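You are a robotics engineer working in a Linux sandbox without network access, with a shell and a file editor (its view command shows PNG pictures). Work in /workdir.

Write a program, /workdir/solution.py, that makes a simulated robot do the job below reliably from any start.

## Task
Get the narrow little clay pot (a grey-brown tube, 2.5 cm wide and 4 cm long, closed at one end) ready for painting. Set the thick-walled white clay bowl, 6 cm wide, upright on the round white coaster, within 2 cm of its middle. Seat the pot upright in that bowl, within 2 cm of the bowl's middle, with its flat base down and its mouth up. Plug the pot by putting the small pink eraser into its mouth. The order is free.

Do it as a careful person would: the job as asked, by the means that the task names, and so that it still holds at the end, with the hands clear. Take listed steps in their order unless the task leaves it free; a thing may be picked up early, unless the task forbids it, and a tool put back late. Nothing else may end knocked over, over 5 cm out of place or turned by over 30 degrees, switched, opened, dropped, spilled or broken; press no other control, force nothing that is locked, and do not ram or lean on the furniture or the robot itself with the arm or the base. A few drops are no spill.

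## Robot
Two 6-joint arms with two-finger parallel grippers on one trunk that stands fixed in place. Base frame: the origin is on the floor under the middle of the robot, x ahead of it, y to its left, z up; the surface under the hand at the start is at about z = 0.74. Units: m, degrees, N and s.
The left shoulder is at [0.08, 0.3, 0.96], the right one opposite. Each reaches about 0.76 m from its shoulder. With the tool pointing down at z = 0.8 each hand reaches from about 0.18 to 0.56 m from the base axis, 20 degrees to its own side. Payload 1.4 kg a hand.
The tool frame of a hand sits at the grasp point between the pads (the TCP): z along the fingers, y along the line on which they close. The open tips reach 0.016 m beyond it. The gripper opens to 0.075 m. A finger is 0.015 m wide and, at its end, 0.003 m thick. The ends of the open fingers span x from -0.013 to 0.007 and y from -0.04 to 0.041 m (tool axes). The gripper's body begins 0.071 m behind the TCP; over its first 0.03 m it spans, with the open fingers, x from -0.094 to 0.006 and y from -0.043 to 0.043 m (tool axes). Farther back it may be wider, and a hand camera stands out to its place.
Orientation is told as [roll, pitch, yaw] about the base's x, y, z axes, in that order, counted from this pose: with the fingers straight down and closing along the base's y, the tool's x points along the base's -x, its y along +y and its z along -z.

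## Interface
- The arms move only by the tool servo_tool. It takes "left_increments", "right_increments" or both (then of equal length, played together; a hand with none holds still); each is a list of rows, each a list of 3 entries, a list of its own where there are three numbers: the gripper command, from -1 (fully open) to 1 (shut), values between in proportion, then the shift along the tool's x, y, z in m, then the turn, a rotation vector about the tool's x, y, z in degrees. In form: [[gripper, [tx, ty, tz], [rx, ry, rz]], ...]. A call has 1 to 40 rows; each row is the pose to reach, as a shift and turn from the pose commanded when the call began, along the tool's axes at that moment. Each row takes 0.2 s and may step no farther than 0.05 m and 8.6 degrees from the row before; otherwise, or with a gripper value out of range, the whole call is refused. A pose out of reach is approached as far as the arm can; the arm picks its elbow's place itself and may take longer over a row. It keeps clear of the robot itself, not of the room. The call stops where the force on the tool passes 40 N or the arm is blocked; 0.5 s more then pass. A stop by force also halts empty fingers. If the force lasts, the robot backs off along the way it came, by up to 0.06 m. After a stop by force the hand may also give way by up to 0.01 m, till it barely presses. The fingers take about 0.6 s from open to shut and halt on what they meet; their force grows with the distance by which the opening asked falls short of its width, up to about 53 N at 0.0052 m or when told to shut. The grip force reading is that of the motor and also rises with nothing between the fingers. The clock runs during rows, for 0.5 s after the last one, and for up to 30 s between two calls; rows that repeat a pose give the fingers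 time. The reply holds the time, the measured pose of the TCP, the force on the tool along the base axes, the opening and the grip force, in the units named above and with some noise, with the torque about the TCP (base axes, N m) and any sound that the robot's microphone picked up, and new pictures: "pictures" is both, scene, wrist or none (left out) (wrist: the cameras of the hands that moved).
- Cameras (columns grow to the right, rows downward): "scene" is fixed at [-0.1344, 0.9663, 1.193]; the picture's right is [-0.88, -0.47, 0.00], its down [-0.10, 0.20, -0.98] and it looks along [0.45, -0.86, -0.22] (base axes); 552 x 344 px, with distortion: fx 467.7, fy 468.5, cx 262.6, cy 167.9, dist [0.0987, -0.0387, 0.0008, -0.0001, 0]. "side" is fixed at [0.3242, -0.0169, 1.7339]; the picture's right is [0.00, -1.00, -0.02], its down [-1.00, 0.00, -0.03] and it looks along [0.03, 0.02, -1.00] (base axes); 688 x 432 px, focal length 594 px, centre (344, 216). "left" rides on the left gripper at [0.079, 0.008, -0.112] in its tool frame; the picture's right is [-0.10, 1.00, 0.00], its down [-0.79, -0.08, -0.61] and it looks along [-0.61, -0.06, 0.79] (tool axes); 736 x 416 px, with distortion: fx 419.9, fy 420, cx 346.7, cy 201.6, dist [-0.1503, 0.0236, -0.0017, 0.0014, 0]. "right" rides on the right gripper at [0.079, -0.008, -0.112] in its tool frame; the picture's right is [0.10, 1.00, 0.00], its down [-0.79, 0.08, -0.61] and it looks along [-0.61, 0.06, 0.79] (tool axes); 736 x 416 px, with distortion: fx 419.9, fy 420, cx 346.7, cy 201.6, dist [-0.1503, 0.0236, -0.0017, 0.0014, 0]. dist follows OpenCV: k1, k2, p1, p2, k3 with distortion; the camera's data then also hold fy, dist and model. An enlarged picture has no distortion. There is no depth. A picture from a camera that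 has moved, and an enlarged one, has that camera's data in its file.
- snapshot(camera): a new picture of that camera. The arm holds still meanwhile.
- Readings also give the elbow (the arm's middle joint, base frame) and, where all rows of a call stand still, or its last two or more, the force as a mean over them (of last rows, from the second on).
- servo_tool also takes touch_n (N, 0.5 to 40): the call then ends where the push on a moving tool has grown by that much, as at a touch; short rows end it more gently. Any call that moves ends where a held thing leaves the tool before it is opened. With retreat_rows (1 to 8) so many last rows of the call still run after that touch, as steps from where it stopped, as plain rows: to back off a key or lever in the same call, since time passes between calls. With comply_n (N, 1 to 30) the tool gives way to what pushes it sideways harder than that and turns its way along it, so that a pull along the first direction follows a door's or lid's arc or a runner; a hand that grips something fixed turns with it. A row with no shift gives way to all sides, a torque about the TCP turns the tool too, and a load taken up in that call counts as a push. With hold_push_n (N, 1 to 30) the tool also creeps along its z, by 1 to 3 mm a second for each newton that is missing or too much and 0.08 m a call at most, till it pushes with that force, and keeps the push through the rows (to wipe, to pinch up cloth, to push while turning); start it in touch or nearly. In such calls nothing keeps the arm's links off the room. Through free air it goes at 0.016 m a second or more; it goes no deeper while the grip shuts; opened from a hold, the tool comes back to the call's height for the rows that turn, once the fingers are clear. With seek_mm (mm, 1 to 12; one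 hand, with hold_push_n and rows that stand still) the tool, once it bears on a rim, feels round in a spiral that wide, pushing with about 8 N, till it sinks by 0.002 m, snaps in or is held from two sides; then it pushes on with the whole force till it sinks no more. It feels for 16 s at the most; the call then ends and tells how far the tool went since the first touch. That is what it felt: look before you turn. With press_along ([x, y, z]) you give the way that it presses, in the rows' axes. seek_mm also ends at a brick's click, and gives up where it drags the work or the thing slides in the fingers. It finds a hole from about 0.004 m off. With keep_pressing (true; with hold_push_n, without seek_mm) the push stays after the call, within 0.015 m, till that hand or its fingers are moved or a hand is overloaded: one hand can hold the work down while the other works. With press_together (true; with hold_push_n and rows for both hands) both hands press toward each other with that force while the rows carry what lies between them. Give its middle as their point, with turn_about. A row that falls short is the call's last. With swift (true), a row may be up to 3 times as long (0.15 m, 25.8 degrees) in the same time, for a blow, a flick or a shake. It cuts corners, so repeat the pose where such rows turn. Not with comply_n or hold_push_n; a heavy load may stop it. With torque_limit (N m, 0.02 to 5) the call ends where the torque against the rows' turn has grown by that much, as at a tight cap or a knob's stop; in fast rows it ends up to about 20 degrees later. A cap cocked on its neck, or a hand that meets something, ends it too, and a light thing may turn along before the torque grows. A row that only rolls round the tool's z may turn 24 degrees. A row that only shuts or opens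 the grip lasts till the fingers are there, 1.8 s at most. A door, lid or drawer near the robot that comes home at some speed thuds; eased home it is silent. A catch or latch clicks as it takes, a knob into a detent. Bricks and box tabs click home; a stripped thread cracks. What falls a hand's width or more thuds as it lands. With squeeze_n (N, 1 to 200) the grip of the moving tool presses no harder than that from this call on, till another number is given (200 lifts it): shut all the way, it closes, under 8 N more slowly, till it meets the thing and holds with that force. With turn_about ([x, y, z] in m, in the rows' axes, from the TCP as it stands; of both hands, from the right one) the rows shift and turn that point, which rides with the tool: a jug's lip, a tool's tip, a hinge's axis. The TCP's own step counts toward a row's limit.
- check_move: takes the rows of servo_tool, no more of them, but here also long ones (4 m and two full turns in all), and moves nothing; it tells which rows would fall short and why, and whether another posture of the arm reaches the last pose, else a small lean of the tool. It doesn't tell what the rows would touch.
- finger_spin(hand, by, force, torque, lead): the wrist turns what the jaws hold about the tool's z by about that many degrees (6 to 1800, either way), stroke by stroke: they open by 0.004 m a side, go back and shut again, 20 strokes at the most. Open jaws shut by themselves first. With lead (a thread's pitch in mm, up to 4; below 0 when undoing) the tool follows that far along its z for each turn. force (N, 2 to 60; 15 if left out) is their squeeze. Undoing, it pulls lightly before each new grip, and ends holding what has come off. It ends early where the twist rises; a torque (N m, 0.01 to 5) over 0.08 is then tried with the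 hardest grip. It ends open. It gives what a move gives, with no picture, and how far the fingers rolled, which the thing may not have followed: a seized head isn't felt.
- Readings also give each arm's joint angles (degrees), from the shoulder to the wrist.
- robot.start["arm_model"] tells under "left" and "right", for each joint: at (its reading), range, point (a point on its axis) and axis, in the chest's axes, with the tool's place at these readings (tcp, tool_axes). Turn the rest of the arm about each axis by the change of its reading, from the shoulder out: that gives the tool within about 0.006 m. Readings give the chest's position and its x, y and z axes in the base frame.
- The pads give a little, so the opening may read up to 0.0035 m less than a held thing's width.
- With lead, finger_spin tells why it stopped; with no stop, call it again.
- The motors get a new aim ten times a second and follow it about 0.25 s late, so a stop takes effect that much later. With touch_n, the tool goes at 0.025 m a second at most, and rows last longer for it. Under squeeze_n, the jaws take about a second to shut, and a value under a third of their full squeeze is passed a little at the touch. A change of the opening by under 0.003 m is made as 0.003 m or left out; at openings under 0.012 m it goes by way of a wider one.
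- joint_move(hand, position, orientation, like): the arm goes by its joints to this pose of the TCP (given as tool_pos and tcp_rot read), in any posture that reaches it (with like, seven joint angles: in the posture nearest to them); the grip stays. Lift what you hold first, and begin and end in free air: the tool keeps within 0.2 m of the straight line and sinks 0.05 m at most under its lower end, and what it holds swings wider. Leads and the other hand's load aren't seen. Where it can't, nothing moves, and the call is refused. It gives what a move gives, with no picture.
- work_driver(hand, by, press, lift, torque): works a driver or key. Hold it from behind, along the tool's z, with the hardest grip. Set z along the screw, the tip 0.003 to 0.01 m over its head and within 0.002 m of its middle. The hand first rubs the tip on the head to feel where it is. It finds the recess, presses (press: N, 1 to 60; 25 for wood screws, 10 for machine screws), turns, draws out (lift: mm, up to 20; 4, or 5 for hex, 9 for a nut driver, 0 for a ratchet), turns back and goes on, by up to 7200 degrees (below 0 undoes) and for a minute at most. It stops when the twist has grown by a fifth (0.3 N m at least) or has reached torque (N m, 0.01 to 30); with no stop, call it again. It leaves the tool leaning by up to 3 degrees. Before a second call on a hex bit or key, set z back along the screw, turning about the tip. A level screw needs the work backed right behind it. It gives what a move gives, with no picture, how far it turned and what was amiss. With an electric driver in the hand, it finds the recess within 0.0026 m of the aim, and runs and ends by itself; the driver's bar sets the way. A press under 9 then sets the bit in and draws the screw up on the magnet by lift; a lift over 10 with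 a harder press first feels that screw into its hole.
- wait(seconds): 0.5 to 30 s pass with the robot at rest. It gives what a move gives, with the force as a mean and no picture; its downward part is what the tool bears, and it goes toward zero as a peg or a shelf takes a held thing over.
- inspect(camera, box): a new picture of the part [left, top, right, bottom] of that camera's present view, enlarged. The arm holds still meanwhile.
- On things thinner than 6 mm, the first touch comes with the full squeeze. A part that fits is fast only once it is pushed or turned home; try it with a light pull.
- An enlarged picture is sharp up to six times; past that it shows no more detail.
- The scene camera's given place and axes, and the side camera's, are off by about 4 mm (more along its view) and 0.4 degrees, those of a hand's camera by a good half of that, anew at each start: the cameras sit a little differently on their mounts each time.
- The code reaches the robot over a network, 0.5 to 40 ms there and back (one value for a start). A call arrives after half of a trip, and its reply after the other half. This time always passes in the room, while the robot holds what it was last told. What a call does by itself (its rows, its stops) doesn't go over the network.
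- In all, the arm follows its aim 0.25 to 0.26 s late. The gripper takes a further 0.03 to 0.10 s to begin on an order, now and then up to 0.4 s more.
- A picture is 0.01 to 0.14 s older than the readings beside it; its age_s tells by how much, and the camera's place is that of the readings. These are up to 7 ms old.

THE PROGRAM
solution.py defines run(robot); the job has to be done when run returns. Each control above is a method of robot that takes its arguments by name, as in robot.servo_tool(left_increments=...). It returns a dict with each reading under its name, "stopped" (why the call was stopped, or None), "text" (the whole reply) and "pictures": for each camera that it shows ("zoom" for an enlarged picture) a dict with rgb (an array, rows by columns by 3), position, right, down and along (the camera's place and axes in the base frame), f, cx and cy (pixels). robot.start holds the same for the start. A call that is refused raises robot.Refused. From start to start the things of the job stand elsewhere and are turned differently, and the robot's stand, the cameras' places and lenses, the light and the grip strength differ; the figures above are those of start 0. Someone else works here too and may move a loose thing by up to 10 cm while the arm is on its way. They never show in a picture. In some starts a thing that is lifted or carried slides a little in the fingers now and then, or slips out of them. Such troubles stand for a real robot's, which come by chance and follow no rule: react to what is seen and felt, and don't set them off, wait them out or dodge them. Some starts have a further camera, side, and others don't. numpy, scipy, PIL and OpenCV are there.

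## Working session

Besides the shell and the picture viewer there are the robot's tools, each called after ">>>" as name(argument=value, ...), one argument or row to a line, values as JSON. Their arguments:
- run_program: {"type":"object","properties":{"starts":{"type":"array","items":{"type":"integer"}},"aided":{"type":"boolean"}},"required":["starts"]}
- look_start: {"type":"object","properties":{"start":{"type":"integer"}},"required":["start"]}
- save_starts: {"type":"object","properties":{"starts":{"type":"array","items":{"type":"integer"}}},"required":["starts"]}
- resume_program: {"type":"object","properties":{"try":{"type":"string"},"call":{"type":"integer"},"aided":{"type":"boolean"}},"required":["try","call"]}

Start 0 reads:
clock: 0.0
left_tool_pos: [0.3948, 0.3027, 0.8872]
left_tcp_rot: [0.3, 0.5, 0.0]
left_wrist_force: [-0.6, 0.7, 0.3]
left_wrist_torque: [-0.01, 0.01, 0.01]
left_grip_width: 0.0751
left_gripper_force: 0.0
left_joint angles: [-0.3, 26.7, 0.0, 92.9, 60.9, 90.3, -0.3]
left_elbow: [0.1991, 0.3009, 1.196]
right_tool_pos: [0.3977, -0.2998, 0.8845]
right_tcp_rot: [-0.4, -0.2, 0.5]
right_wrist_force: [0.1, 0.3, -0.2]
right_wrist_torque: [-0.02, -0.02, -0.01]
right_grip_width: 0.0751
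right_gripper_force: 0.0
right_joint angles: [0.3, 26.8, 0.0, 93.2, 59.8, 90.4, -0.3]
right_elbow: [0.199, -0.2989, 1.1961]
chest position: [-0.0001, -0.0001, 0.96]
chest axes: [[1.0, 0.0, 0.0], [0.0, 1.0, 0.0], [0.0, 0.0, 1.0]]
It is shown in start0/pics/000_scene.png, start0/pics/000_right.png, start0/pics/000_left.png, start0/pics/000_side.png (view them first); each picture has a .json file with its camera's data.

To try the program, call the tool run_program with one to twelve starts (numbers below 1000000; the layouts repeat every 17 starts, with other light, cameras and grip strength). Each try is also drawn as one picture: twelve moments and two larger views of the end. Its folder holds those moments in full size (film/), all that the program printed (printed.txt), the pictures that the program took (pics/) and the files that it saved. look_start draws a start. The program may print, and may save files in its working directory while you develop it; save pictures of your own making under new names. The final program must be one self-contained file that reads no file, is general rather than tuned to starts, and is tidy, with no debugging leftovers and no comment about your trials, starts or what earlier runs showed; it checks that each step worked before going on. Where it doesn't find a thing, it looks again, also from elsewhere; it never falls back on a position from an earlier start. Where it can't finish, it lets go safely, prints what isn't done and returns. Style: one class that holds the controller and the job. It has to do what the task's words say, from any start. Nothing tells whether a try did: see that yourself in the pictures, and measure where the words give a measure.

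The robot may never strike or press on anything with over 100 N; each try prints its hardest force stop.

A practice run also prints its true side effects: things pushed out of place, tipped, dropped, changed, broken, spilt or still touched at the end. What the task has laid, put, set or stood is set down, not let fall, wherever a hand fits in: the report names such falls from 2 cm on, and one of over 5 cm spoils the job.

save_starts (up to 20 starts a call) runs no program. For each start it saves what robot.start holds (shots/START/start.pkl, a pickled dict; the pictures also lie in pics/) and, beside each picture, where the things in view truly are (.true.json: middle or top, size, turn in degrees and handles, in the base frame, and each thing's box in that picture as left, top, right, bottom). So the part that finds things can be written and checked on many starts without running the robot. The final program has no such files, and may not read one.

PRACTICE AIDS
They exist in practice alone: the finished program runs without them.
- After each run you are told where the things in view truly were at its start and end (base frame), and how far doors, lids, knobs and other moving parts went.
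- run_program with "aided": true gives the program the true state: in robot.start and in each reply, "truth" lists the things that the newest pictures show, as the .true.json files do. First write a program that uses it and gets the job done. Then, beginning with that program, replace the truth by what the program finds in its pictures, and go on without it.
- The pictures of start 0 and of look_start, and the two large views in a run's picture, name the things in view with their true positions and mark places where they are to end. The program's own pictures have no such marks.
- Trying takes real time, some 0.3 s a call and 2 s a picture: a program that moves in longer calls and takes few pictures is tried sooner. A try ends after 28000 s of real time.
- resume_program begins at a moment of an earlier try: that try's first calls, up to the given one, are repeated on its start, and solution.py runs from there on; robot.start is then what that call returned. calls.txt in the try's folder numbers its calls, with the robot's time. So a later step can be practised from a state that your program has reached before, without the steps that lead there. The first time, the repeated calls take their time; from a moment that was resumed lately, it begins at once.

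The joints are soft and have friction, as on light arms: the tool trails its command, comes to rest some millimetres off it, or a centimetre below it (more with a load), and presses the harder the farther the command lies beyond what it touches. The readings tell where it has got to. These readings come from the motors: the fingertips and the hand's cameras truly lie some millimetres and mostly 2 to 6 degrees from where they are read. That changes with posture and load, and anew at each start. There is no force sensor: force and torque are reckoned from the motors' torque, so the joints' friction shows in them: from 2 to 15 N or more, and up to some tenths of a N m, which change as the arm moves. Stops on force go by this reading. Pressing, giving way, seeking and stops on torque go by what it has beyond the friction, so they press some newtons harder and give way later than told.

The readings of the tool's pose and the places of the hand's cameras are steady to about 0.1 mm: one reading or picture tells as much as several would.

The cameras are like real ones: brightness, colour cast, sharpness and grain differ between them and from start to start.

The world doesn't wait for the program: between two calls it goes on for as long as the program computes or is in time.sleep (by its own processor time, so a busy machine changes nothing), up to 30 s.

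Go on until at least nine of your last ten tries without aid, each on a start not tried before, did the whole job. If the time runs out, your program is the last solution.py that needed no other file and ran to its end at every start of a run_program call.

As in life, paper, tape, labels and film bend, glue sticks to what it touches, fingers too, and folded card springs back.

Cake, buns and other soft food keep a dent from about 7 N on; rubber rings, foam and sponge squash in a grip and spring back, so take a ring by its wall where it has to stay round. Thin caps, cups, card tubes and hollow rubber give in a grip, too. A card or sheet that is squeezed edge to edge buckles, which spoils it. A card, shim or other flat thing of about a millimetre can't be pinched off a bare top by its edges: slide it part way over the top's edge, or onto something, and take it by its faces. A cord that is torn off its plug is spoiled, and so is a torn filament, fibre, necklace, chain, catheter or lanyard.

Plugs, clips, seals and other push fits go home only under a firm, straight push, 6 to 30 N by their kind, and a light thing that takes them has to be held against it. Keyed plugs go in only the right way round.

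```bash
cd /workdir; ls -laR . | head -50; cat start0/pics/*.json; nproc; free -g; python3 -V; pip list 2>/dev/null
```

```text
.:
total 16
drwxr-xr-x  4 agent agent 4096 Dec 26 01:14 .
drwxr-xr-x 22 root  root  4096 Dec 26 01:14 ..
drwxr-xr-x  2 agent agent 4096 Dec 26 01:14 pics
drwxr-xr-x  3 agent agent 4096 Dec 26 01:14 start0

./pics:
total 8
drwxr-xr-x 2 agent agent 4096 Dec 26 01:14 .
drwxr-xr-x 4 agent agent 4096 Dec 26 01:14 ..

./start0:
total 12
drwxr-xr-x 3 agent agent 4096 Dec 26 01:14 .
drwxr-xr-x 4 agent agent 4096 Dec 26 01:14 ..
drwxr-xr-x 2 agent agent 4096 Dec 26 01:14 pics

./start0/pics:
total 1600
drwxr-xr-x 2 agent agent   4096 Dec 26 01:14 .
drwxr-xr-x 3 agent agent   4096 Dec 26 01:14 ..
-rw-r--r-- 1 agent agent    276 Jan  1  1970 000_left.json
-rw-r--r-- 1 agent agent 433325 Jan  1  1970 000_left.png
-rw-r--r-- 1 agent agent    275 Jan  1  1970 000_right.json
-rw-r--r-- 1 agent agent 364056 Jan  1  1970 000_right.png
-rw-r--r-- 1 agent agent    278 Jan  1  1970 000_scene.json
-rw-r--r-- 1 agent agent 305930 Jan  1  1970 000_scene.png
-rw-r--r-- 1 agent agent    199 Jan  1  1970 000_side.json
-rw-r--r-- 1 agent agent 505075 Jan  1  1970 000_side.png
{"position": [0.3178, 0.3096, 0.9998], "right": [0.0967, 0.9953, 0.0055], "down": [0.7934, -0.0804, 0.6034], "along": [0.601, -0.054, -0.7974], "f": 419.9, "cx": 346.7, "cy": 201.6, "fy": 420.0, "dist": [-0.1503, 0.0236, -0.0017, 0.0014, 0], "model": "radial", "age_s": 0.044}{"position": [0.3177, -0.3075, 0.996], "right": [-0.1067, 0.9943, -0.0055], "down": [0.7852, 0.0878, 0.613], "along": [0.61, 0.0611, -0.7901], "f": 419.9, "cx": 346.7, "cy": 201.6, "fy": 420.0, "dist": [-0.1503, 0.0236, -0.0017, 0.0014, 0], "model": "radial", "age_s": 0.048}{"position": [-0.1344, 0.9663, 1.193], "right": [-0.8848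, -0.4659, 0.0], "down": [-0.1031, 0.1958, -0.9752], "along": [0.4544, -0.8629, -0.2213], "f": 467.7, "cx": 262.6, "cy": 167.9, "fy": 468.5, "dist": [0.0987, -0.0387, 0.0008, -0.0001, 0], "model": "radial", "age_s": 0.042}{"position": [0.3242, -0.0169, 1.7339], "right": [0.0, -0.9998, -0.0199], "down": [-0.9996, 0.0006, -0.0282], "along": [0.0282, 0.0198, -0.9994], "f": 593.5, "cx": 344.0, "cy": 216.0, "age_s": 0.041}2
               total        used        free      shared  buff/cache   available
Mem:               3           0           3           0           0           3
Swap:              0           0           0
Python 3.13.15
```

View /workdir/start0/pics/000_scene.png

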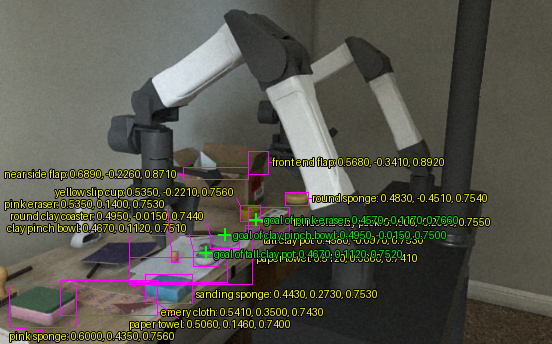

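View /workdir/start0/pics/000_right.png

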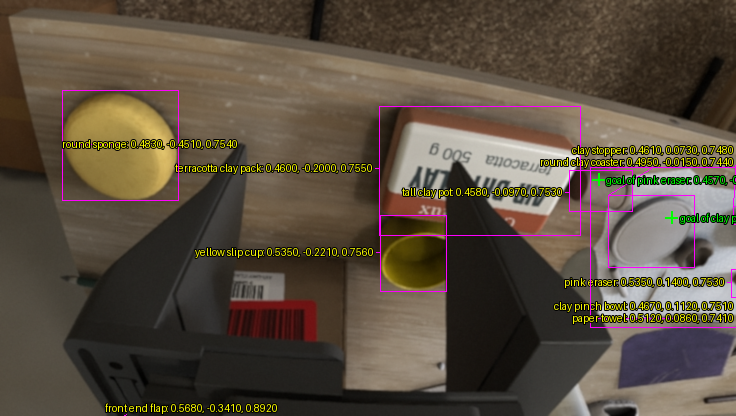

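View /workdir/start0/pics/000_left.png

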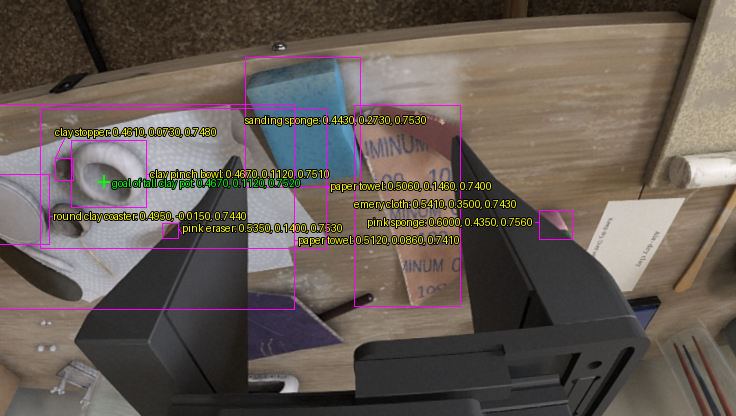

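View /workdir/start0/pics/000_side.png

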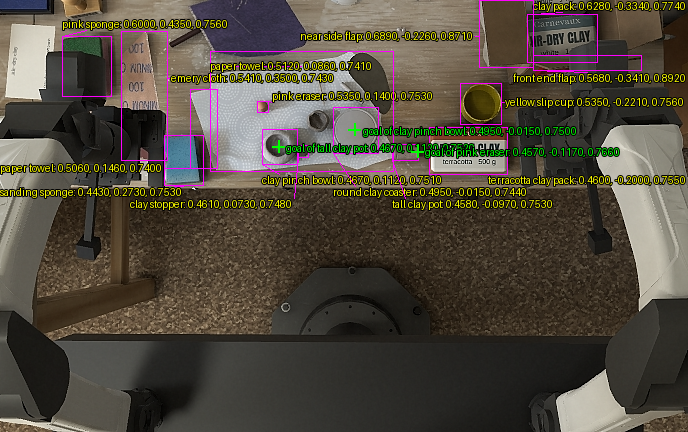

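>>> save_starts(
  starts=[0,1,2,3,4,5,6,7,8,9,10,11,12,13,14,15,16],
)

```text
shots/0: start.pkl, pics/000_scene.true.json, pics/000_right.true.json, pics/000_left.true.json, pics/000_side.true.json
shots/1: start.pkl, pics/000_scene.true.json, pics/000_right.true.json, pics/000_left.true.json, pics/000_side.true.json
shots/2: start.pkl, pics/000_scene.true.json, pics/000_right.true.json, pics/000_left.true.json, pics/000_side.true.json
shots/3: start.pkl, pics/000_scene.true.json, pics/000_right.true.json, pics/000_left.true.json, pics/000_side.true.json
shots/4: start.pkl, pics/000_scene.true.json, pics/000_right.true.json, pics/000_left.true.json, pics/000_side.true.json
shots/5: start.pkl, pics/000_scene.true.json, pics/000_right.true.json, pics/000_left.true.json, pics/000_side.true.json
shots/6: start.pkl, pics/000_scene.true.json, pics/000_right.true.json, pics/000_left.true.json, pics/000_side.true.json
shots/7: start.pkl, pics/000_scene.true.json, pics/000_right.true.json, pics/000_left.true.json, pics/000_side.true.json
shots/8: start.pkl, pics/000_scene.true.json, pics/000_right.true.json, pics/000_left.true.json, pics/000_side.true.json
shots/9: start.pkl, pics/000_scene.true.json, pics/000_right.true.json, pics/000_left.true.json, pics/000_side.true.json
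shots/10: start.pkl, pics/000_scene.true.json, pics/000_right.true.json, pics/000_left.true.json, pics/000_side.true.json
shots/11: start.pkl, pics/000_scene.true.json, pics/000_right.true.json, pics/000_left.true.json, pics/000_side.true.json
shots/12: start.pkl, pics/000_scene.true.json, pics/000_right.true.json, pics/000_left.true.json, pics/000_side.true.json
shots/13: start.pkl, pics/000_scene.true.json, pics/000_right.true.json, pics/000_left.true.json, pics/000_side.true.json
shots/14: start.pkl, pics/000_scene.true.json, pics/000_right.true.json, pics/000_left.true.json, pics/000_side.true.json
shots/15: start.pkl, pics/000_scene.true.json, pics/000_right.true.json, pics/000_left.true.json, pics/000_side.true.json
shots/16: start.pkl, pics/000_scene.true.json, pics/000_right.true.json, pics/000_left.true.json, pics/000_side.true.json
```

```bash
cd /workdir; mkdir -p dev view; cat > dev/list.py <<'E'
import json,glob,pickle,sys
for s in sorted(int(x.split('/')[1]) for x in glob.glob('shots/*')):
    T={}
    for f in glob.glob(f'shots/{s}/pics/*.true.json'):
        for t in json.load(open(f))['things']:
            T.setdefault(t['name'],t)
    d=pickle.load(open(f'shots/{s}/start.pkl','rb'))
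    print(s,list(d['pictures']),d['left_tool_pos'],d['right_tool_pos'],d['chest position'])
    for n in ['clay pinch bowl','round clay coaster','tall clay pot','pink eraser','clay stopper']:
        t=T.get(n)
        print('   ',n,t and (t['centre'],t['size'],t['yaw'],t['tilt'],t['foot_top_z']))
    if s<3: print('    others',[n for n in T])
E
python3 dev/list.py
python3 -c "
from PIL import Image
for c in ['side','left','right','scene']:
    im=Image.open(f'shots/0/pics/000_{c}.png'); im.resize((im.width*2,im.height*2),Image.LANCZOS).save(f'view/{c}.png')
"
```

```text
0 ['scene', 'right', 'left', 'side'] [0.3948, 0.3027, 0.8872] [0.3977, -0.2998, 0.8845] [-0.0001, -0.0001, 0.96]
    clay pinch bowl ([0.467, 0.112, 0.751], [0.059, 0.058, 0.02], -90.0, 0, [0.741, 0.761])
    round clay coaster ([0.495, -0.015, 0.744], [0.076, 0.077, 0.007], -90.0, 0, [0.741, 0.748])
    tall clay pot ([0.458, -0.097, 0.753], [0.025, 0.025, 0.04], -170.0, 88, [0.737, 0.768])
    pink eraser ([0.535, 0.14, 0.753], [0.017, 0.017, 0.024], -91.0, 0, [0.741, 0.765])
    clay stopper ([0.461, 0.073, 0.748], [0.018, 0.019, 0.013], -90.0, 0, [0.741, 0.754])
    others ['clay pinch bowl', 'round clay coaster', 'tall clay pot', 'pink eraser', 'sanding sponge', 'terracotta clay pack', 'front end flap', 'yellow slip cup', 'emery cloth', 'round sponge', 'paper towel', 'clay pack', 'pink sponge', 'clay stopper', 'near side flap']
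1 ['scene', 'right', 'left', 'side'] [0.3976, 0.2999, 0.8847] [0.3945, -0.3003, 0.8844] [-0.0001, -0.0001, 0.9599]
    clay pinch bowl ([0.482, 0.235, 0.751], [0.059, 0.058, 0.02], 16.0, 0, [0.741, 0.761])
    round clay coaster ([0.495, 0.085, 0.744], [0.076, 0.077, 0.007], -90.0, 0, [0.741, 0.748])
    tall clay pot ([0.458, 0.003, 0.753], [0.025, 0.025, 0.04], -170.0, 88, [0.737, 0.768])
    pink eraser ([0.559, 0.281, 0.753], [0.017, 0.017, 0.024], 64.0, 0, [0.741, 0.765])
    clay stopper ([0.461, 0.173, 0.748], [0.018, 0.019, 0.013], -90.0, 0, [0.741, 0.754])
    others ['clay pinch bowl', 'round clay coaster', 'tall clay pot', 'pink eraser', 'sanding sponge', 'round sponge', 'front end flap', 'paper towel', 'clay stopper', 'small clay dish', 'terracotta clay pack', 'emery cloth', 'steel modelling tool', 'yellow slip cup', 'clay pack']
2 ['scene', 'right', 'left', 'side'] [0.3979, 0.2971, 0.885] [0.3966, -0.2998, 0.8841] [0.0001, 0.0001, 0.9599]
    clay pinch bowl ([0.517, 0.112, 0.751], [0.059, 0.058, 0.02], -90.0, 0, [0.741, 0.761])
    round clay coaster ([0.545, -0.015, 0.744], [0.076, 0.077, 0.007], -90.0, 0, [0.741, 0.748])
    tall clay pot ([0.508, -0.097, 0.753], [0.025, 0.025, 0.04], -170.0, 88, [0.737, 0.768])
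    pink eraser ([0.585, 0.14, 0.753], [0.017, 0.017, 0.024], -91.0, 0, [0.741, 0.765])
    clay stopper ([0.511, 0.073, 0.748], [0.018, 0.019, 0.013], -90.0, 0, [0.741, 0.754])
    others ['clay pinch bowl', 'round clay coaster', 'tall clay pot', 'pink eraser', 'sanding sponge', 'terracotta clay pack', 'front end flap', 'round sponge', 'emery cloth', 'yellow slip cup', 'paper towel', 'clay stopper', 'clay pack', 'pink sponge', 'small clay dish']
3 ['scene', 'right', 'left', 'side'] [0.3971, 0.3024, 0.8847] [0.3975, -0.3015, 0.8834] [0.0001, 0.0002, 0.96]
    clay pinch bowl ([0.488, 0.14, 0.751], [0.059, 0.058, 0.02], -179.0, 1, [0.741, 0.761])
    round clay coaster ([0.508, -0.071, 0.744], [0.076, 0.077, 0.007], 47.0, 0, [0.74, 0.748])
    tall clay pot ([0.547, -0.115, 0.752], [0.025, 0.025, 0.04], -27.0, 88, [0.735, 0.769])
    pink eraser ([0.609, 0.091, 0.753], [0.017, 0.017, 0.024], -157.0, 0, [0.741, 0.765])
    clay stopper ([0.511, 0.073, 0.748], [0.018, 0.019, 0.013], -90.0, 0, [0.741, 0.754])
4 ['scene', 'right', 'left', 'side'] [0.3962, 0.3021, 0.8856] [0.3982, -0.2985, 0.8847] [-0.0002, -0.0001, 0.9601]
    clay pinch bowl ([0.415, 0.055, 0.751], [0.059, 0.058, 0.02], 18.0, 0, [0.741, 0.761])
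    round clay coaster ([0.445, -0.115, 0.744], [0.076, 0.077, 0.007], -90.0, 0, [0.741, 0.748])
    tall clay pot ([0.408, -0.197, 0.753], [0.025, 0.025, 0.04], -170.0, 88, [0.737, 0.768])
    pink eraser ([0.52, 0.005, 0.753], [0.017, 0.017, 0.024], -39.0, 0, [0.741, 0.765])
    clay stopper None
5 ['scene', 'right', 'left', 'side'] [0.3934, 0.3022, 0.8947] [0.397, -0.3032, 0.8842] [0.0001, 0.0, 0.9598]
    clay pinch bowl ([0.554, 0.132, 0.751], [0.059, 0.058, 0.02], 72.0, 0, [0.741, 0.761])
    round clay coaster ([0.58, -0.068, 0.744], [0.076, 0.077, 0.007], -104.0, 0, [0.74, 0.748])
    tall clay pot ([0.559, -0.116, 0.76], [0.025, 0.025, 0.04], -77.0, 0, [0.74, 0.78])
    pink eraser ([0.599, 0.194, 0.753], [0.017, 0.017, 0.024], -5.0, 0, [0.741, 0.765])
    clay stopper ([0.561, 0.073, 0.748], [0.018, 0.019, 0.013], -90.0, 0, [0.741, 0.754])
6 ['scene', 'right', 'left', 'side'] [0.3968, 0.2973, 0.8845] [0.3968, -0.3015, 0.8843] [0.0001, -0.0001, 0.9599]
    clay pinch bowl ([0.481, 0.217, 0.751], [0.059, 0.058, 0.02], -172.0, 3, [0.739, 0.762])
    round clay coaster ([0.518, -0.008, 0.744], [0.076, 0.077, 0.007], 90.0, 0, [0.741, 0.748])
    tall clay pot ([0.507, -0.062, 0.76], [0.025, 0.025, 0.04], -114.0, 0, [0.74, 0.78])
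    pink eraser ([0.61, 0.181, 0.753], [0.017, 0.017, 0.024], -156.0, 0, [0.741, 0.765])
    clay stopper ([0.511, 0.123, 0.748], [0.018, 0.019, 0.013], -90.0, 0, [0.741, 0.754])
7 ['scene', 'right', 'left', 'side'] [0.3974, 0.3028, 0.8856] [0.3974, -0.3028, 0.8845] [0.0, -0.0001, 0.96]
    clay pinch bowl ([0.384, 0.057, 0.751], [0.059, 0.058, 0.02], 144.0, 1, [0.74, 0.761])
    round clay coaster ([0.429, -0.161, 0.744], [0.076, 0.077, 0.007], -84.0, 0, [0.741, 0.748])
    tall clay pot ([0.408, -0.207, 0.76], [0.025, 0.025, 0.04], -90.0, 0, [0.74, 0.78])
    pink eraser ([0.506, 0.044, 0.753], [0.017, 0.017, 0.024], -70.0, 0, [0.741, 0.765])
    clay stopper None
8 ['scene', 'right', 'left', 'side'] [0.3968, 0.3013, 0.8847] [0.3987, -0.3006, 0.8843] [-0.0, 0.0, 0.9601]
    clay pinch bowl ([0.456, 0.195, 0.751], [0.059, 0.058, 0.02], -74.0, 0, [0.741, 0.761])
    round clay coaster ([0.462, 0.008, 0.744], [0.076, 0.077, 0.007], 79.0, 0, [0.741, 0.748])
    tall clay pot ([0.469, -0.05, 0.752], [0.025, 0.025, 0.04], -5.0, 89, [0.734, 0.771])
    pink eraser ([0.53, 0.215, 0.753], [0.017, 0.017, 0.024], 122.0, 0, [0.741, 0.765])
    clay stopper ([0.461, 0.123, 0.748], [0.018, 0.019, 0.013], -90.0, 0, [0.741, 0.754])
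9 ['scene', 'right', 'left', 'side'] [0.3967, 0.2997, 0.8852] [0.3996, -0.3026, 0.8848] [0.0001, 0.0001, 0.96]
    clay pinch bowl ([0.628, 0.062, 0.751], [0.059, 0.058, 0.02], 96.0, 0, [0.741, 0.761])
    round clay coaster ([0.554, -0.102, 0.744], [0.076, 0.077, 0.007], -14.0, 0, [0.741, 0.748])
    tall clay pot ([0.561, -0.172, 0.76], [0.025, 0.025, 0.04], -71.0, 0, [0.74, 0.78])
    pink eraser ([0.59, 0.122, 0.753], [0.017, 0.017, 0.024], 179.0, 0, [0.741, 0.765])
    clay stopper ([0.561, 0.023, 0.748], [0.018, 0.019, 0.013], -90.0, 0, [0.741, 0.754])
10 ['scene', 'right', 'left', 'side'] [0.3996, 0.3033, 0.887] [0.3989, -0.3006, 0.8857] [-0.0, -0.0001, 0.9601]
    clay pinch bowl ([0.425, 0.221, 0.751], [0.059, 0.058, 0.02], 114.0, 0, [0.741, 0.761])
    round clay coaster ([0.401, -0.001, 0.744], [0.076, 0.077, 0.007], 90.0, 0, [0.74, 0.748])
    tall clay pot ([0.411, -0.069, 0.76], [0.025, 0.025, 0.04], -75.0, 0, [0.74, 0.78])
    pink eraser ([0.491, 0.224, 0.753], [0.017, 0.017, 0.024], -25.0, 0, [0.741, 0.765])
    clay stopper ([0.411, 0.123, 0.748], [0.018, 0.019, 0.013], -90.0, 0, [0.741, 0.754])
11 ['scene', 'right', 'left', 'side'] [0.3955, 0.3027, 0.8897] [0.3986, -0.3027, 0.8847] [-0.0001, -0.0001, 0.9601]
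    clay pinch bowl ([0.664, 0.271, 0.751], [0.059, 0.058, 0.02], -166.0, 1, [0.74, 0.761])
    round clay coaster ([0.544, -0.007, 0.744], [0.076, 0.077, 0.007], 40.0, 1, [0.74, 0.748])
    tall clay pot ([0.562, -0.066, 0.76], [0.025, 0.025, 0.04], -84.0, 0, [0.74, 0.78])
    pink eraser ([0.662, 0.139, 0.753], [0.017, 0.017, 0.024], 146.0, 0, [0.741, 0.765])
    clay stopper ([0.561, 0.123, 0.748], [0.018, 0.019, 0.013], -90.0, 0, [0.741, 0.754])
12 ['scene', 'right', 'left', 'side'] [0.3978, 0.303, 0.885] [0.3947, -0.3029, 0.8847] [0.0001, 0.0001, 0.96]
    clay pinch bowl ([0.448, 0.234, 0.751], [0.059, 0.058, 0.02], 69.0, 0, [0.741, 0.761])
    round clay coaster ([0.438, 0.06, 0.744], [0.076, 0.077, 0.007], 42.0, 1, [0.74, 0.748])
    tall clay pot ([0.469, 0.003, 0.752], [0.025, 0.025, 0.04], -5.0, 88, [0.734, 0.771])
    pink eraser ([0.58, 0.168, 0.753], [0.017, 0.017, 0.024], -56.0, 0, [0.741, 0.765])
    clay stopper ([0.461, 0.173, 0.748], [0.018, 0.019, 0.013], -90.0, 0, [0.741, 0.754])
13 ['scene', 'right', 'left', 'side'] [0.3974, 0.2998, 0.8855] [0.3978, -0.2995, 0.8844] [-0.0002, -0.0001, 0.96]
    clay pinch bowl ([0.467, 0.112, 0.751], [0.059, 0.058, 0.02], -90.0, 0, [0.741, 0.761])
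    round clay coaster ([0.495, -0.015, 0.744], [0.076, 0.077, 0.007], -90.0, 0, [0.741, 0.748])
    tall clay pot ([0.458, -0.097, 0.753], [0.025, 0.025, 0.04], -170.0, 88, [0.737, 0.768])
    pink eraser ([0.535, 0.14, 0.753], [0.017, 0.017, 0.024], -91.0, 0, [0.741, 0.765])
    clay stopper ([0.461, 0.073, 0.748], [0.018, 0.019, 0.013], -90.0, 0, [0.741, 0.754])
14 ['scene', 'right', 'left', 'side'] [0.2696, 0.5874, 0.8824] [0.3976, -0.2977, 0.8845] [-0.0, 0.0001, 0.9599]
    clay pinch bowl ([0.647, 0.316, 0.751], [0.059, 0.058, 0.02], -62.0, 0, [0.741, 0.761])
    round clay coaster ([0.564, 0.051, 0.744], [0.076, 0.077, 0.007], -123.0, 0, [0.741, 0.748])
    tall clay pot ([0.556, -0.009, 0.76], [0.025, 0.025, 0.04], -73.0, 0, [0.74, 0.78])
    pink eraser ([0.6, 0.237, 0.753], [0.017, 0.017, 0.024], 161.0, 0, [0.741, 0.765])
    clay stopper None
15 ['scene', 'right', 'left', 'side'] [0.396, 0.2996, 0.8869] [0.3979, -0.2999, 0.8843] [-0.0001, -0.0, 0.96]
    clay pinch bowl ([0.604, 0.087, 0.751], [0.059, 0.058, 0.02], -43.0, 0, [0.741, 0.761])
    round clay coaster ([0.505, -0.136, 0.744], [0.076, 0.077, 0.007], -147.0, 0, [0.741, 0.748])
    tall clay pot ([0.553, -0.193, 0.752], [0.025, 0.025, 0.04], -144.0, 89, [0.737, 0.767])
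    pink eraser ([0.635, -0.006, 0.753], [0.017, 0.017, 0.024], 26.0, 0, [0.741, 0.765])
    clay stopper None
16 ['scene', 'right', 'left', 'side'] [0.397, 0.2994, 0.8847] [0.3955, -0.3021, 0.8844] [-0.0001, 0.0, 0.96]
    clay pinch bowl ([0.507, 0.167, 0.751], [0.059, 0.058, 0.02], 39.0, 0, [0.741, 0.761])
    round clay coaster ([0.535, -0.026, 0.744], [0.076, 0.077, 0.007], 88.0, 0, [0.741, 0.748])
    tall clay pot ([0.507, -0.097, 0.753], [0.025, 0.025, 0.04], -169.0, 88, [0.737, 0.768])
    pink eraser ([0.622, 0.086, 0.753], [0.017, 0.017, 0.024], -3.0, 0, [0.741, 0.765])
    clay stopper ([0.511, 0.073, 0.748], [0.018, 0.019, 0.013], -90.0, 0, [0.741, 0.754])
```

View /workdir/view/side.png

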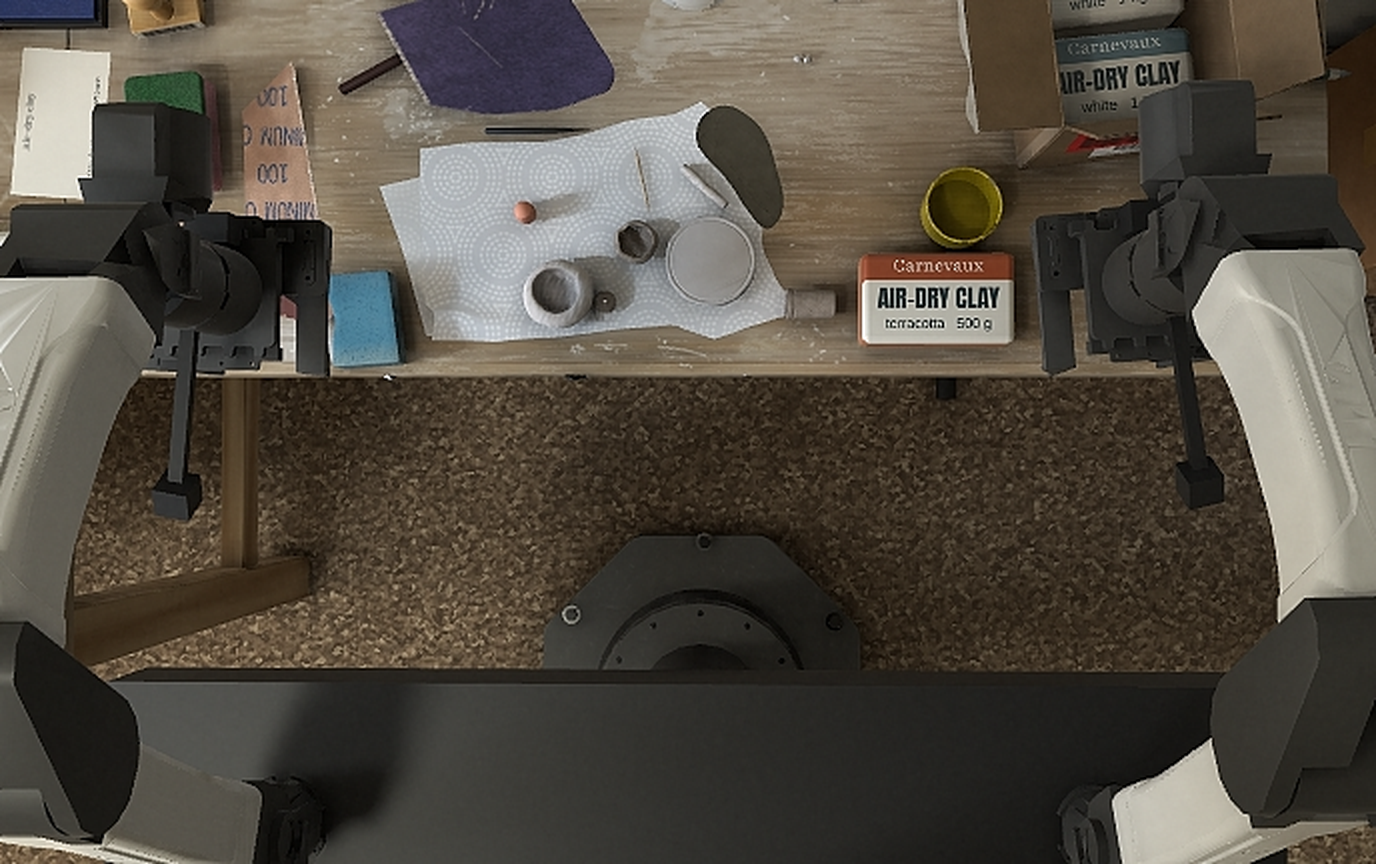

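```bash
cd /workdir; cat > dev/sheet.py <<'E'
from PIL import Image, ImageDraw
import json,sys
def sheet(starts,out):
    ims=[]
    for s in starts:
        im=Image.open(f'shots/{s}/pics/000_side.png')
        T={t['name']:t for t in json.load(open(f'shots/{s}/pics/000_side.true.json'))['things']}
        b=T['round clay coaster']['box'] if 'round clay coaster' in T else [330,100,370,140]
        cx=(b[0]+b[2])//2-35; cy=(b[1]+b[3])//2-10
        c=im.crop((cx-130,cy-80,cx+130,cy+70)).resize((650,375),Image.LANCZOS)
        ImageDraw.Draw(c).text((4,4),str(s),fill=(255,255,0))
        ims.append(c)
    W=Image.new('RGB',(1300,375*((len(ims)+1)//2)))
    for i,c in enumerate(ims): W.paste(c,(650*(i%2),375*(i//2)))
    W.save(out)
sheet(range(1,9),'view/a.png'); sheet(range(9,17),'view/b.png')
E
python3 dev/sheet.py
```

```text
(no output)
```

View /workdir/view/a.png

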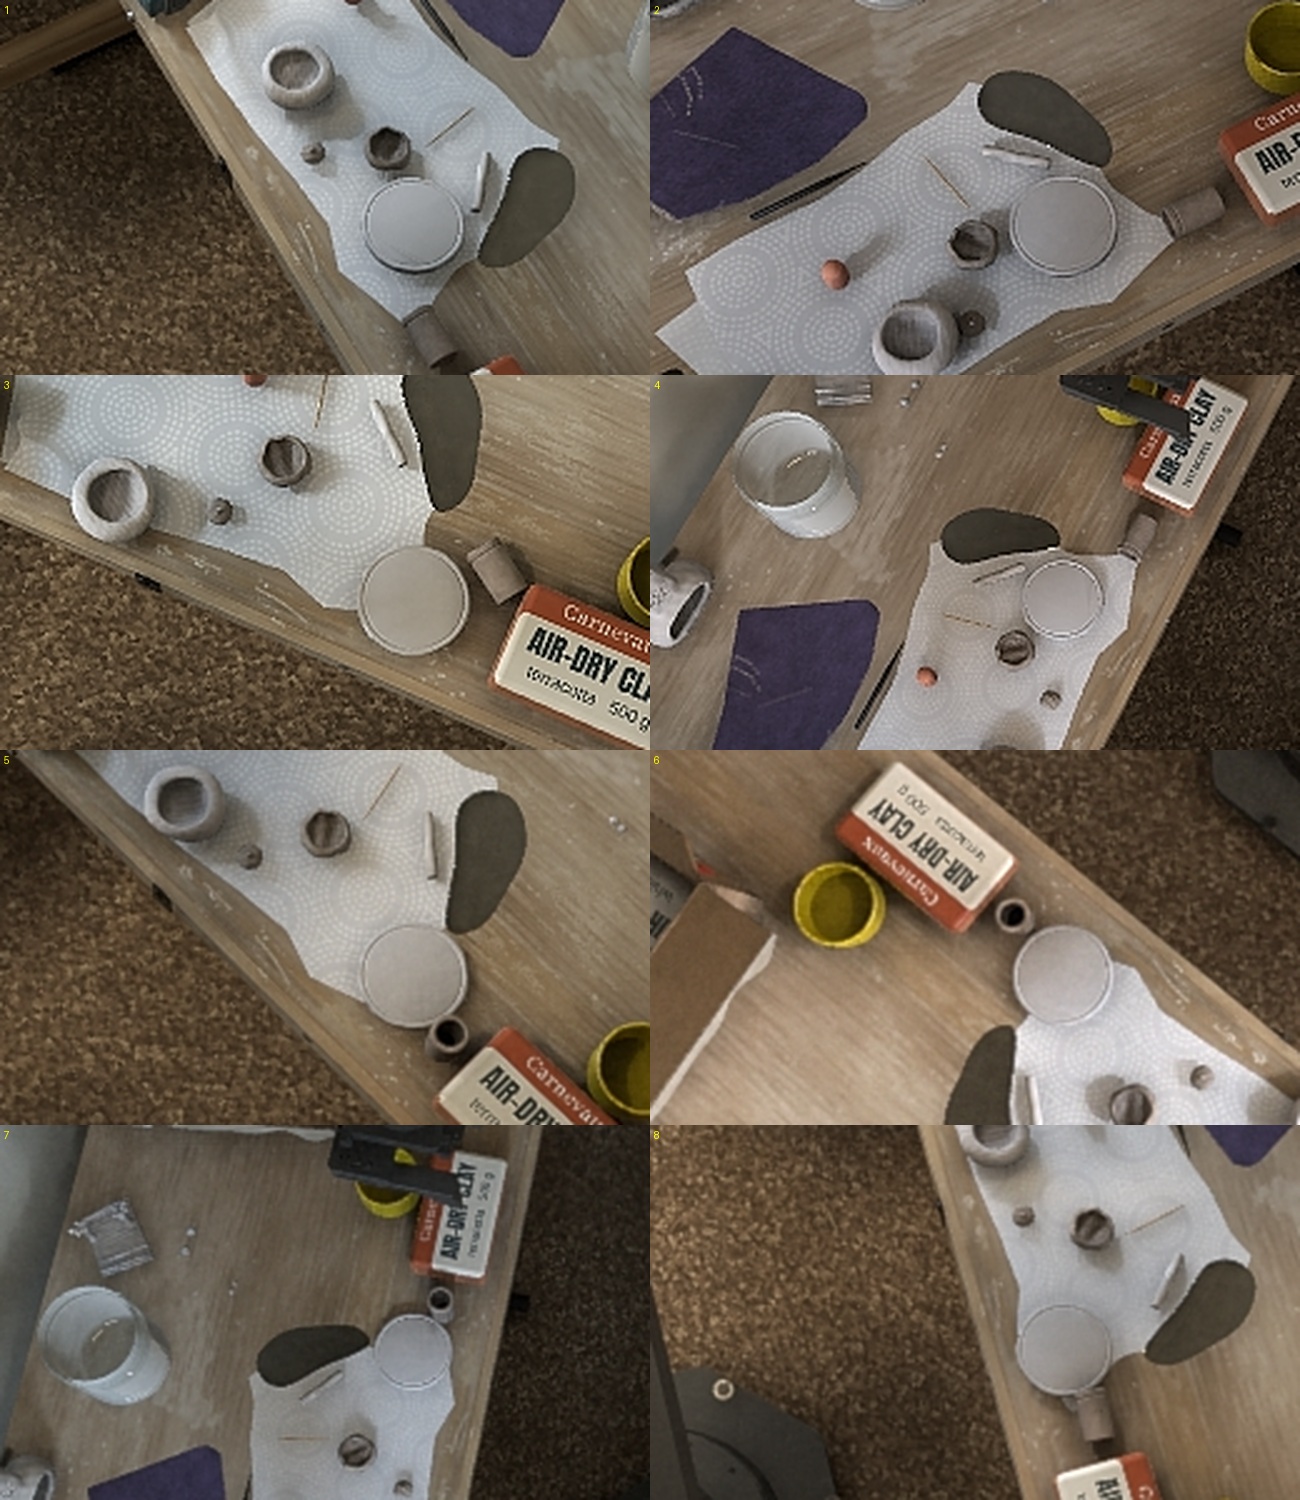

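View /workdir/view/b.png

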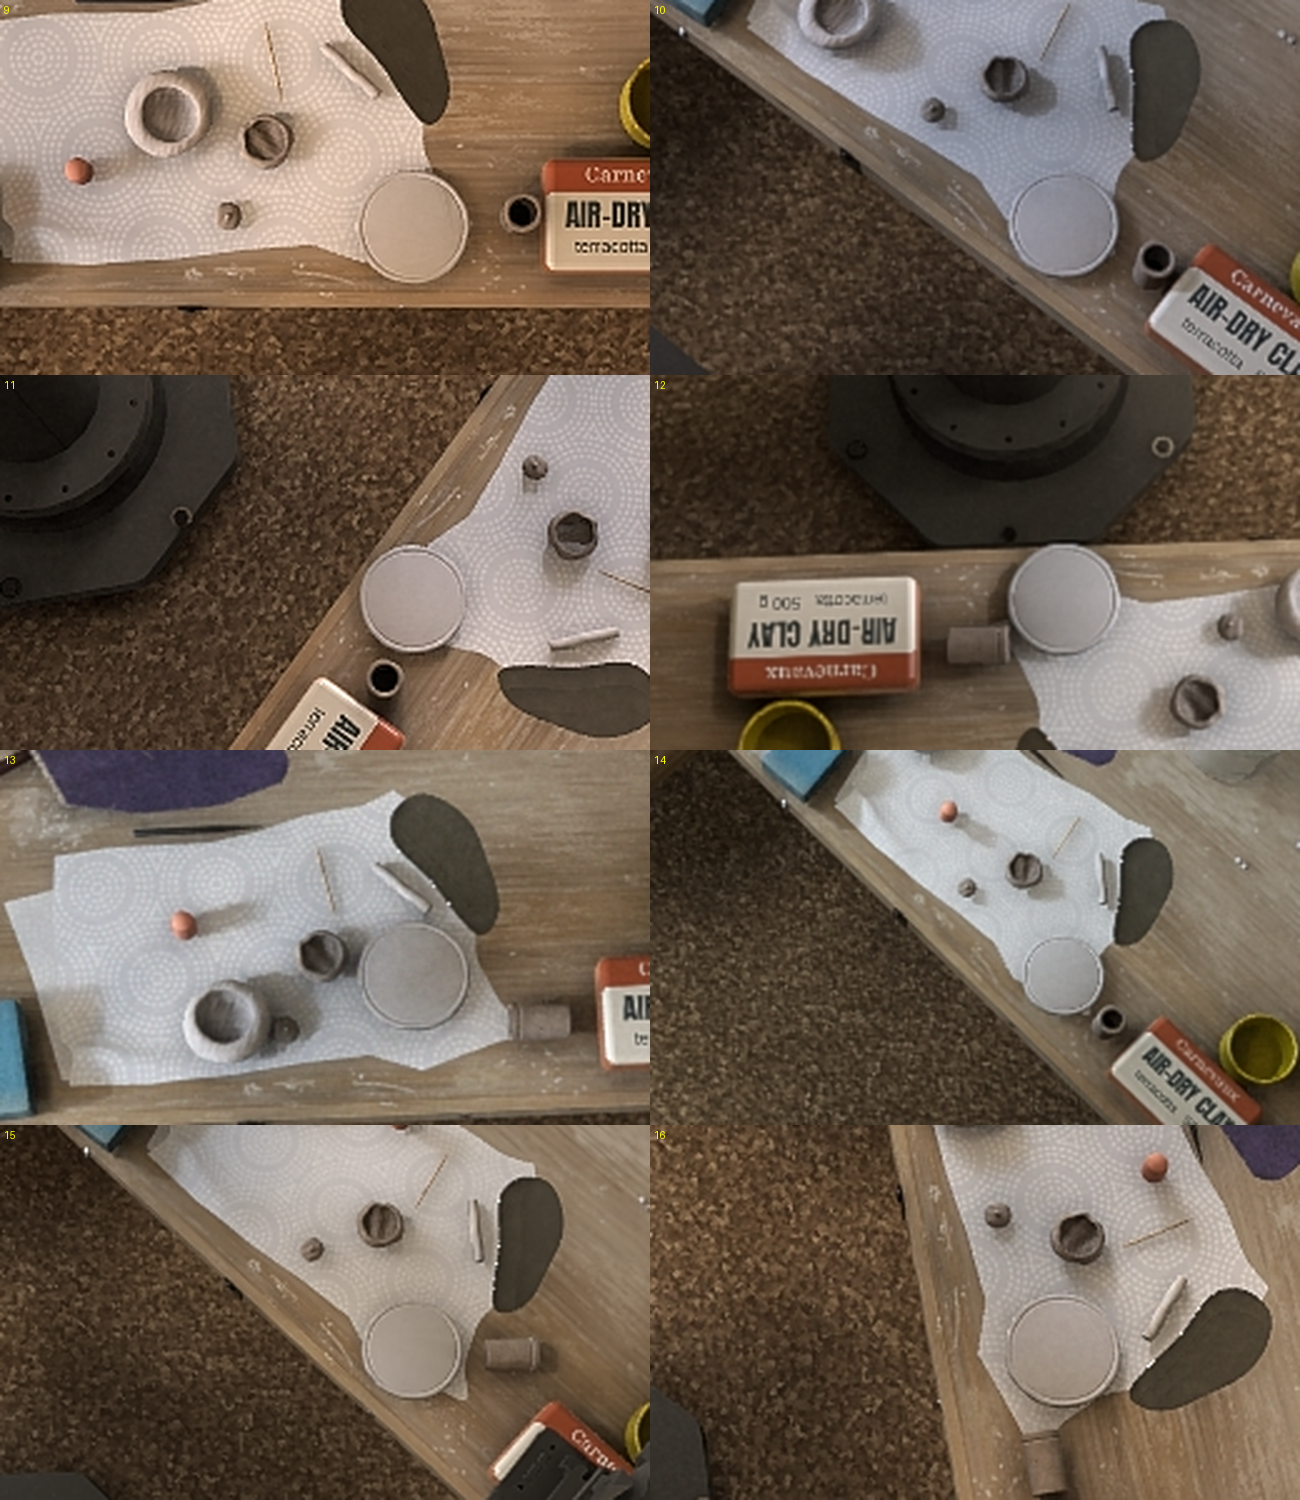

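>>> save_starts(
  starts=[17,18,19,20,21,22,23,24,25,26,27,28,29,30,31,32,33,34,35,36],
)

```text
shots/17: start.pkl, pics/000_scene.true.json, pics/000_right.true.json, pics/000_left.true.json, pics/000_side.true.json
shots/18: start.pkl, pics/000_scene.true.json, pics/000_right.true.json, pics/000_left.true.json, pics/000_side.true.json
shots/19: start.pkl, pics/000_scene.true.json, pics/000_right.true.json, pics/000_left.true.json, pics/000_side.true.json
shots/20: start.pkl, pics/000_scene.true.json, pics/000_right.true.json, pics/000_left.true.json, pics/000_side.true.json
shots/21: start.pkl, pics/000_scene.true.json, pics/000_right.true.json, pics/000_left.true.json, pics/000_side.true.json
shots/22: start.pkl, pics/000_scene.true.json, pics/000_right.true.json, pics/000_left.true.json, pics/000_side.true.json
shots/23: start.pkl, pics/000_scene.true.json, pics/000_right.true.json, pics/000_left.true.json, pics/000_side.true.json
shots/24: start.pkl, pics/000_scene.true.json, pics/000_right.true.json, pics/000_left.true.json, pics/000_side.true.json
shots/25: start.pkl, pics/000_scene.true.json, pics/000_right.true.json, pics/000_left.true.json, pics/000_side.true.json
shots/26: start.pkl, pics/000_scene.true.json, pics/000_right.true.json, pics/000_left.true.json, pics/000_side.true.json
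shots/27: start.pkl, pics/000_scene.true.json, pics/000_right.true.json, pics/000_left.true.json, pics/000_side.true.json
shots/28: start.pkl, pics/000_scene.true.json, pics/000_right.true.json, pics/000_left.true.json, pics/000_side.true.json
shots/29: start.pkl, pics/000_scene.true.json, pics/000_right.true.json, pics/000_left.true.json, pics/000_side.true.json
shots/30: start.pkl, pics/000_scene.true.json, pics/000_right.true.json, pics/000_left.true.json, pics/000_side.true.json
shots/31: start.pkl, pics/000_scene.true.json, pics/000_right.true.json, pics/000_left.true.json, pics/000_side.true.json
shots/32: start.pkl, pics/000_scene.true.json, pics/000_right.true.json, pics/000_left.true.json, pics/000_side.true.json
shots/33: start.pkl, pics/000_scene.true.json, pics/000_right.true.json, pics/000_left.true.json, pics/000_side.true.json
shots/34: start.pkl, pics/000_scene.true.json, pics/000_right.true.json, pics/000_left.true.json, pics/000_side.true.json
shots/35: start.pkl, pics/000_scene.true.json, pics/000_right.true.json, pics/000_left.true.json, pics/000_side.true.json
shots/36: start.pkl, pics/000_scene.true.json, pics/000_right.true.json, pics/000_left.true.json, pics/000_side.true.json
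```

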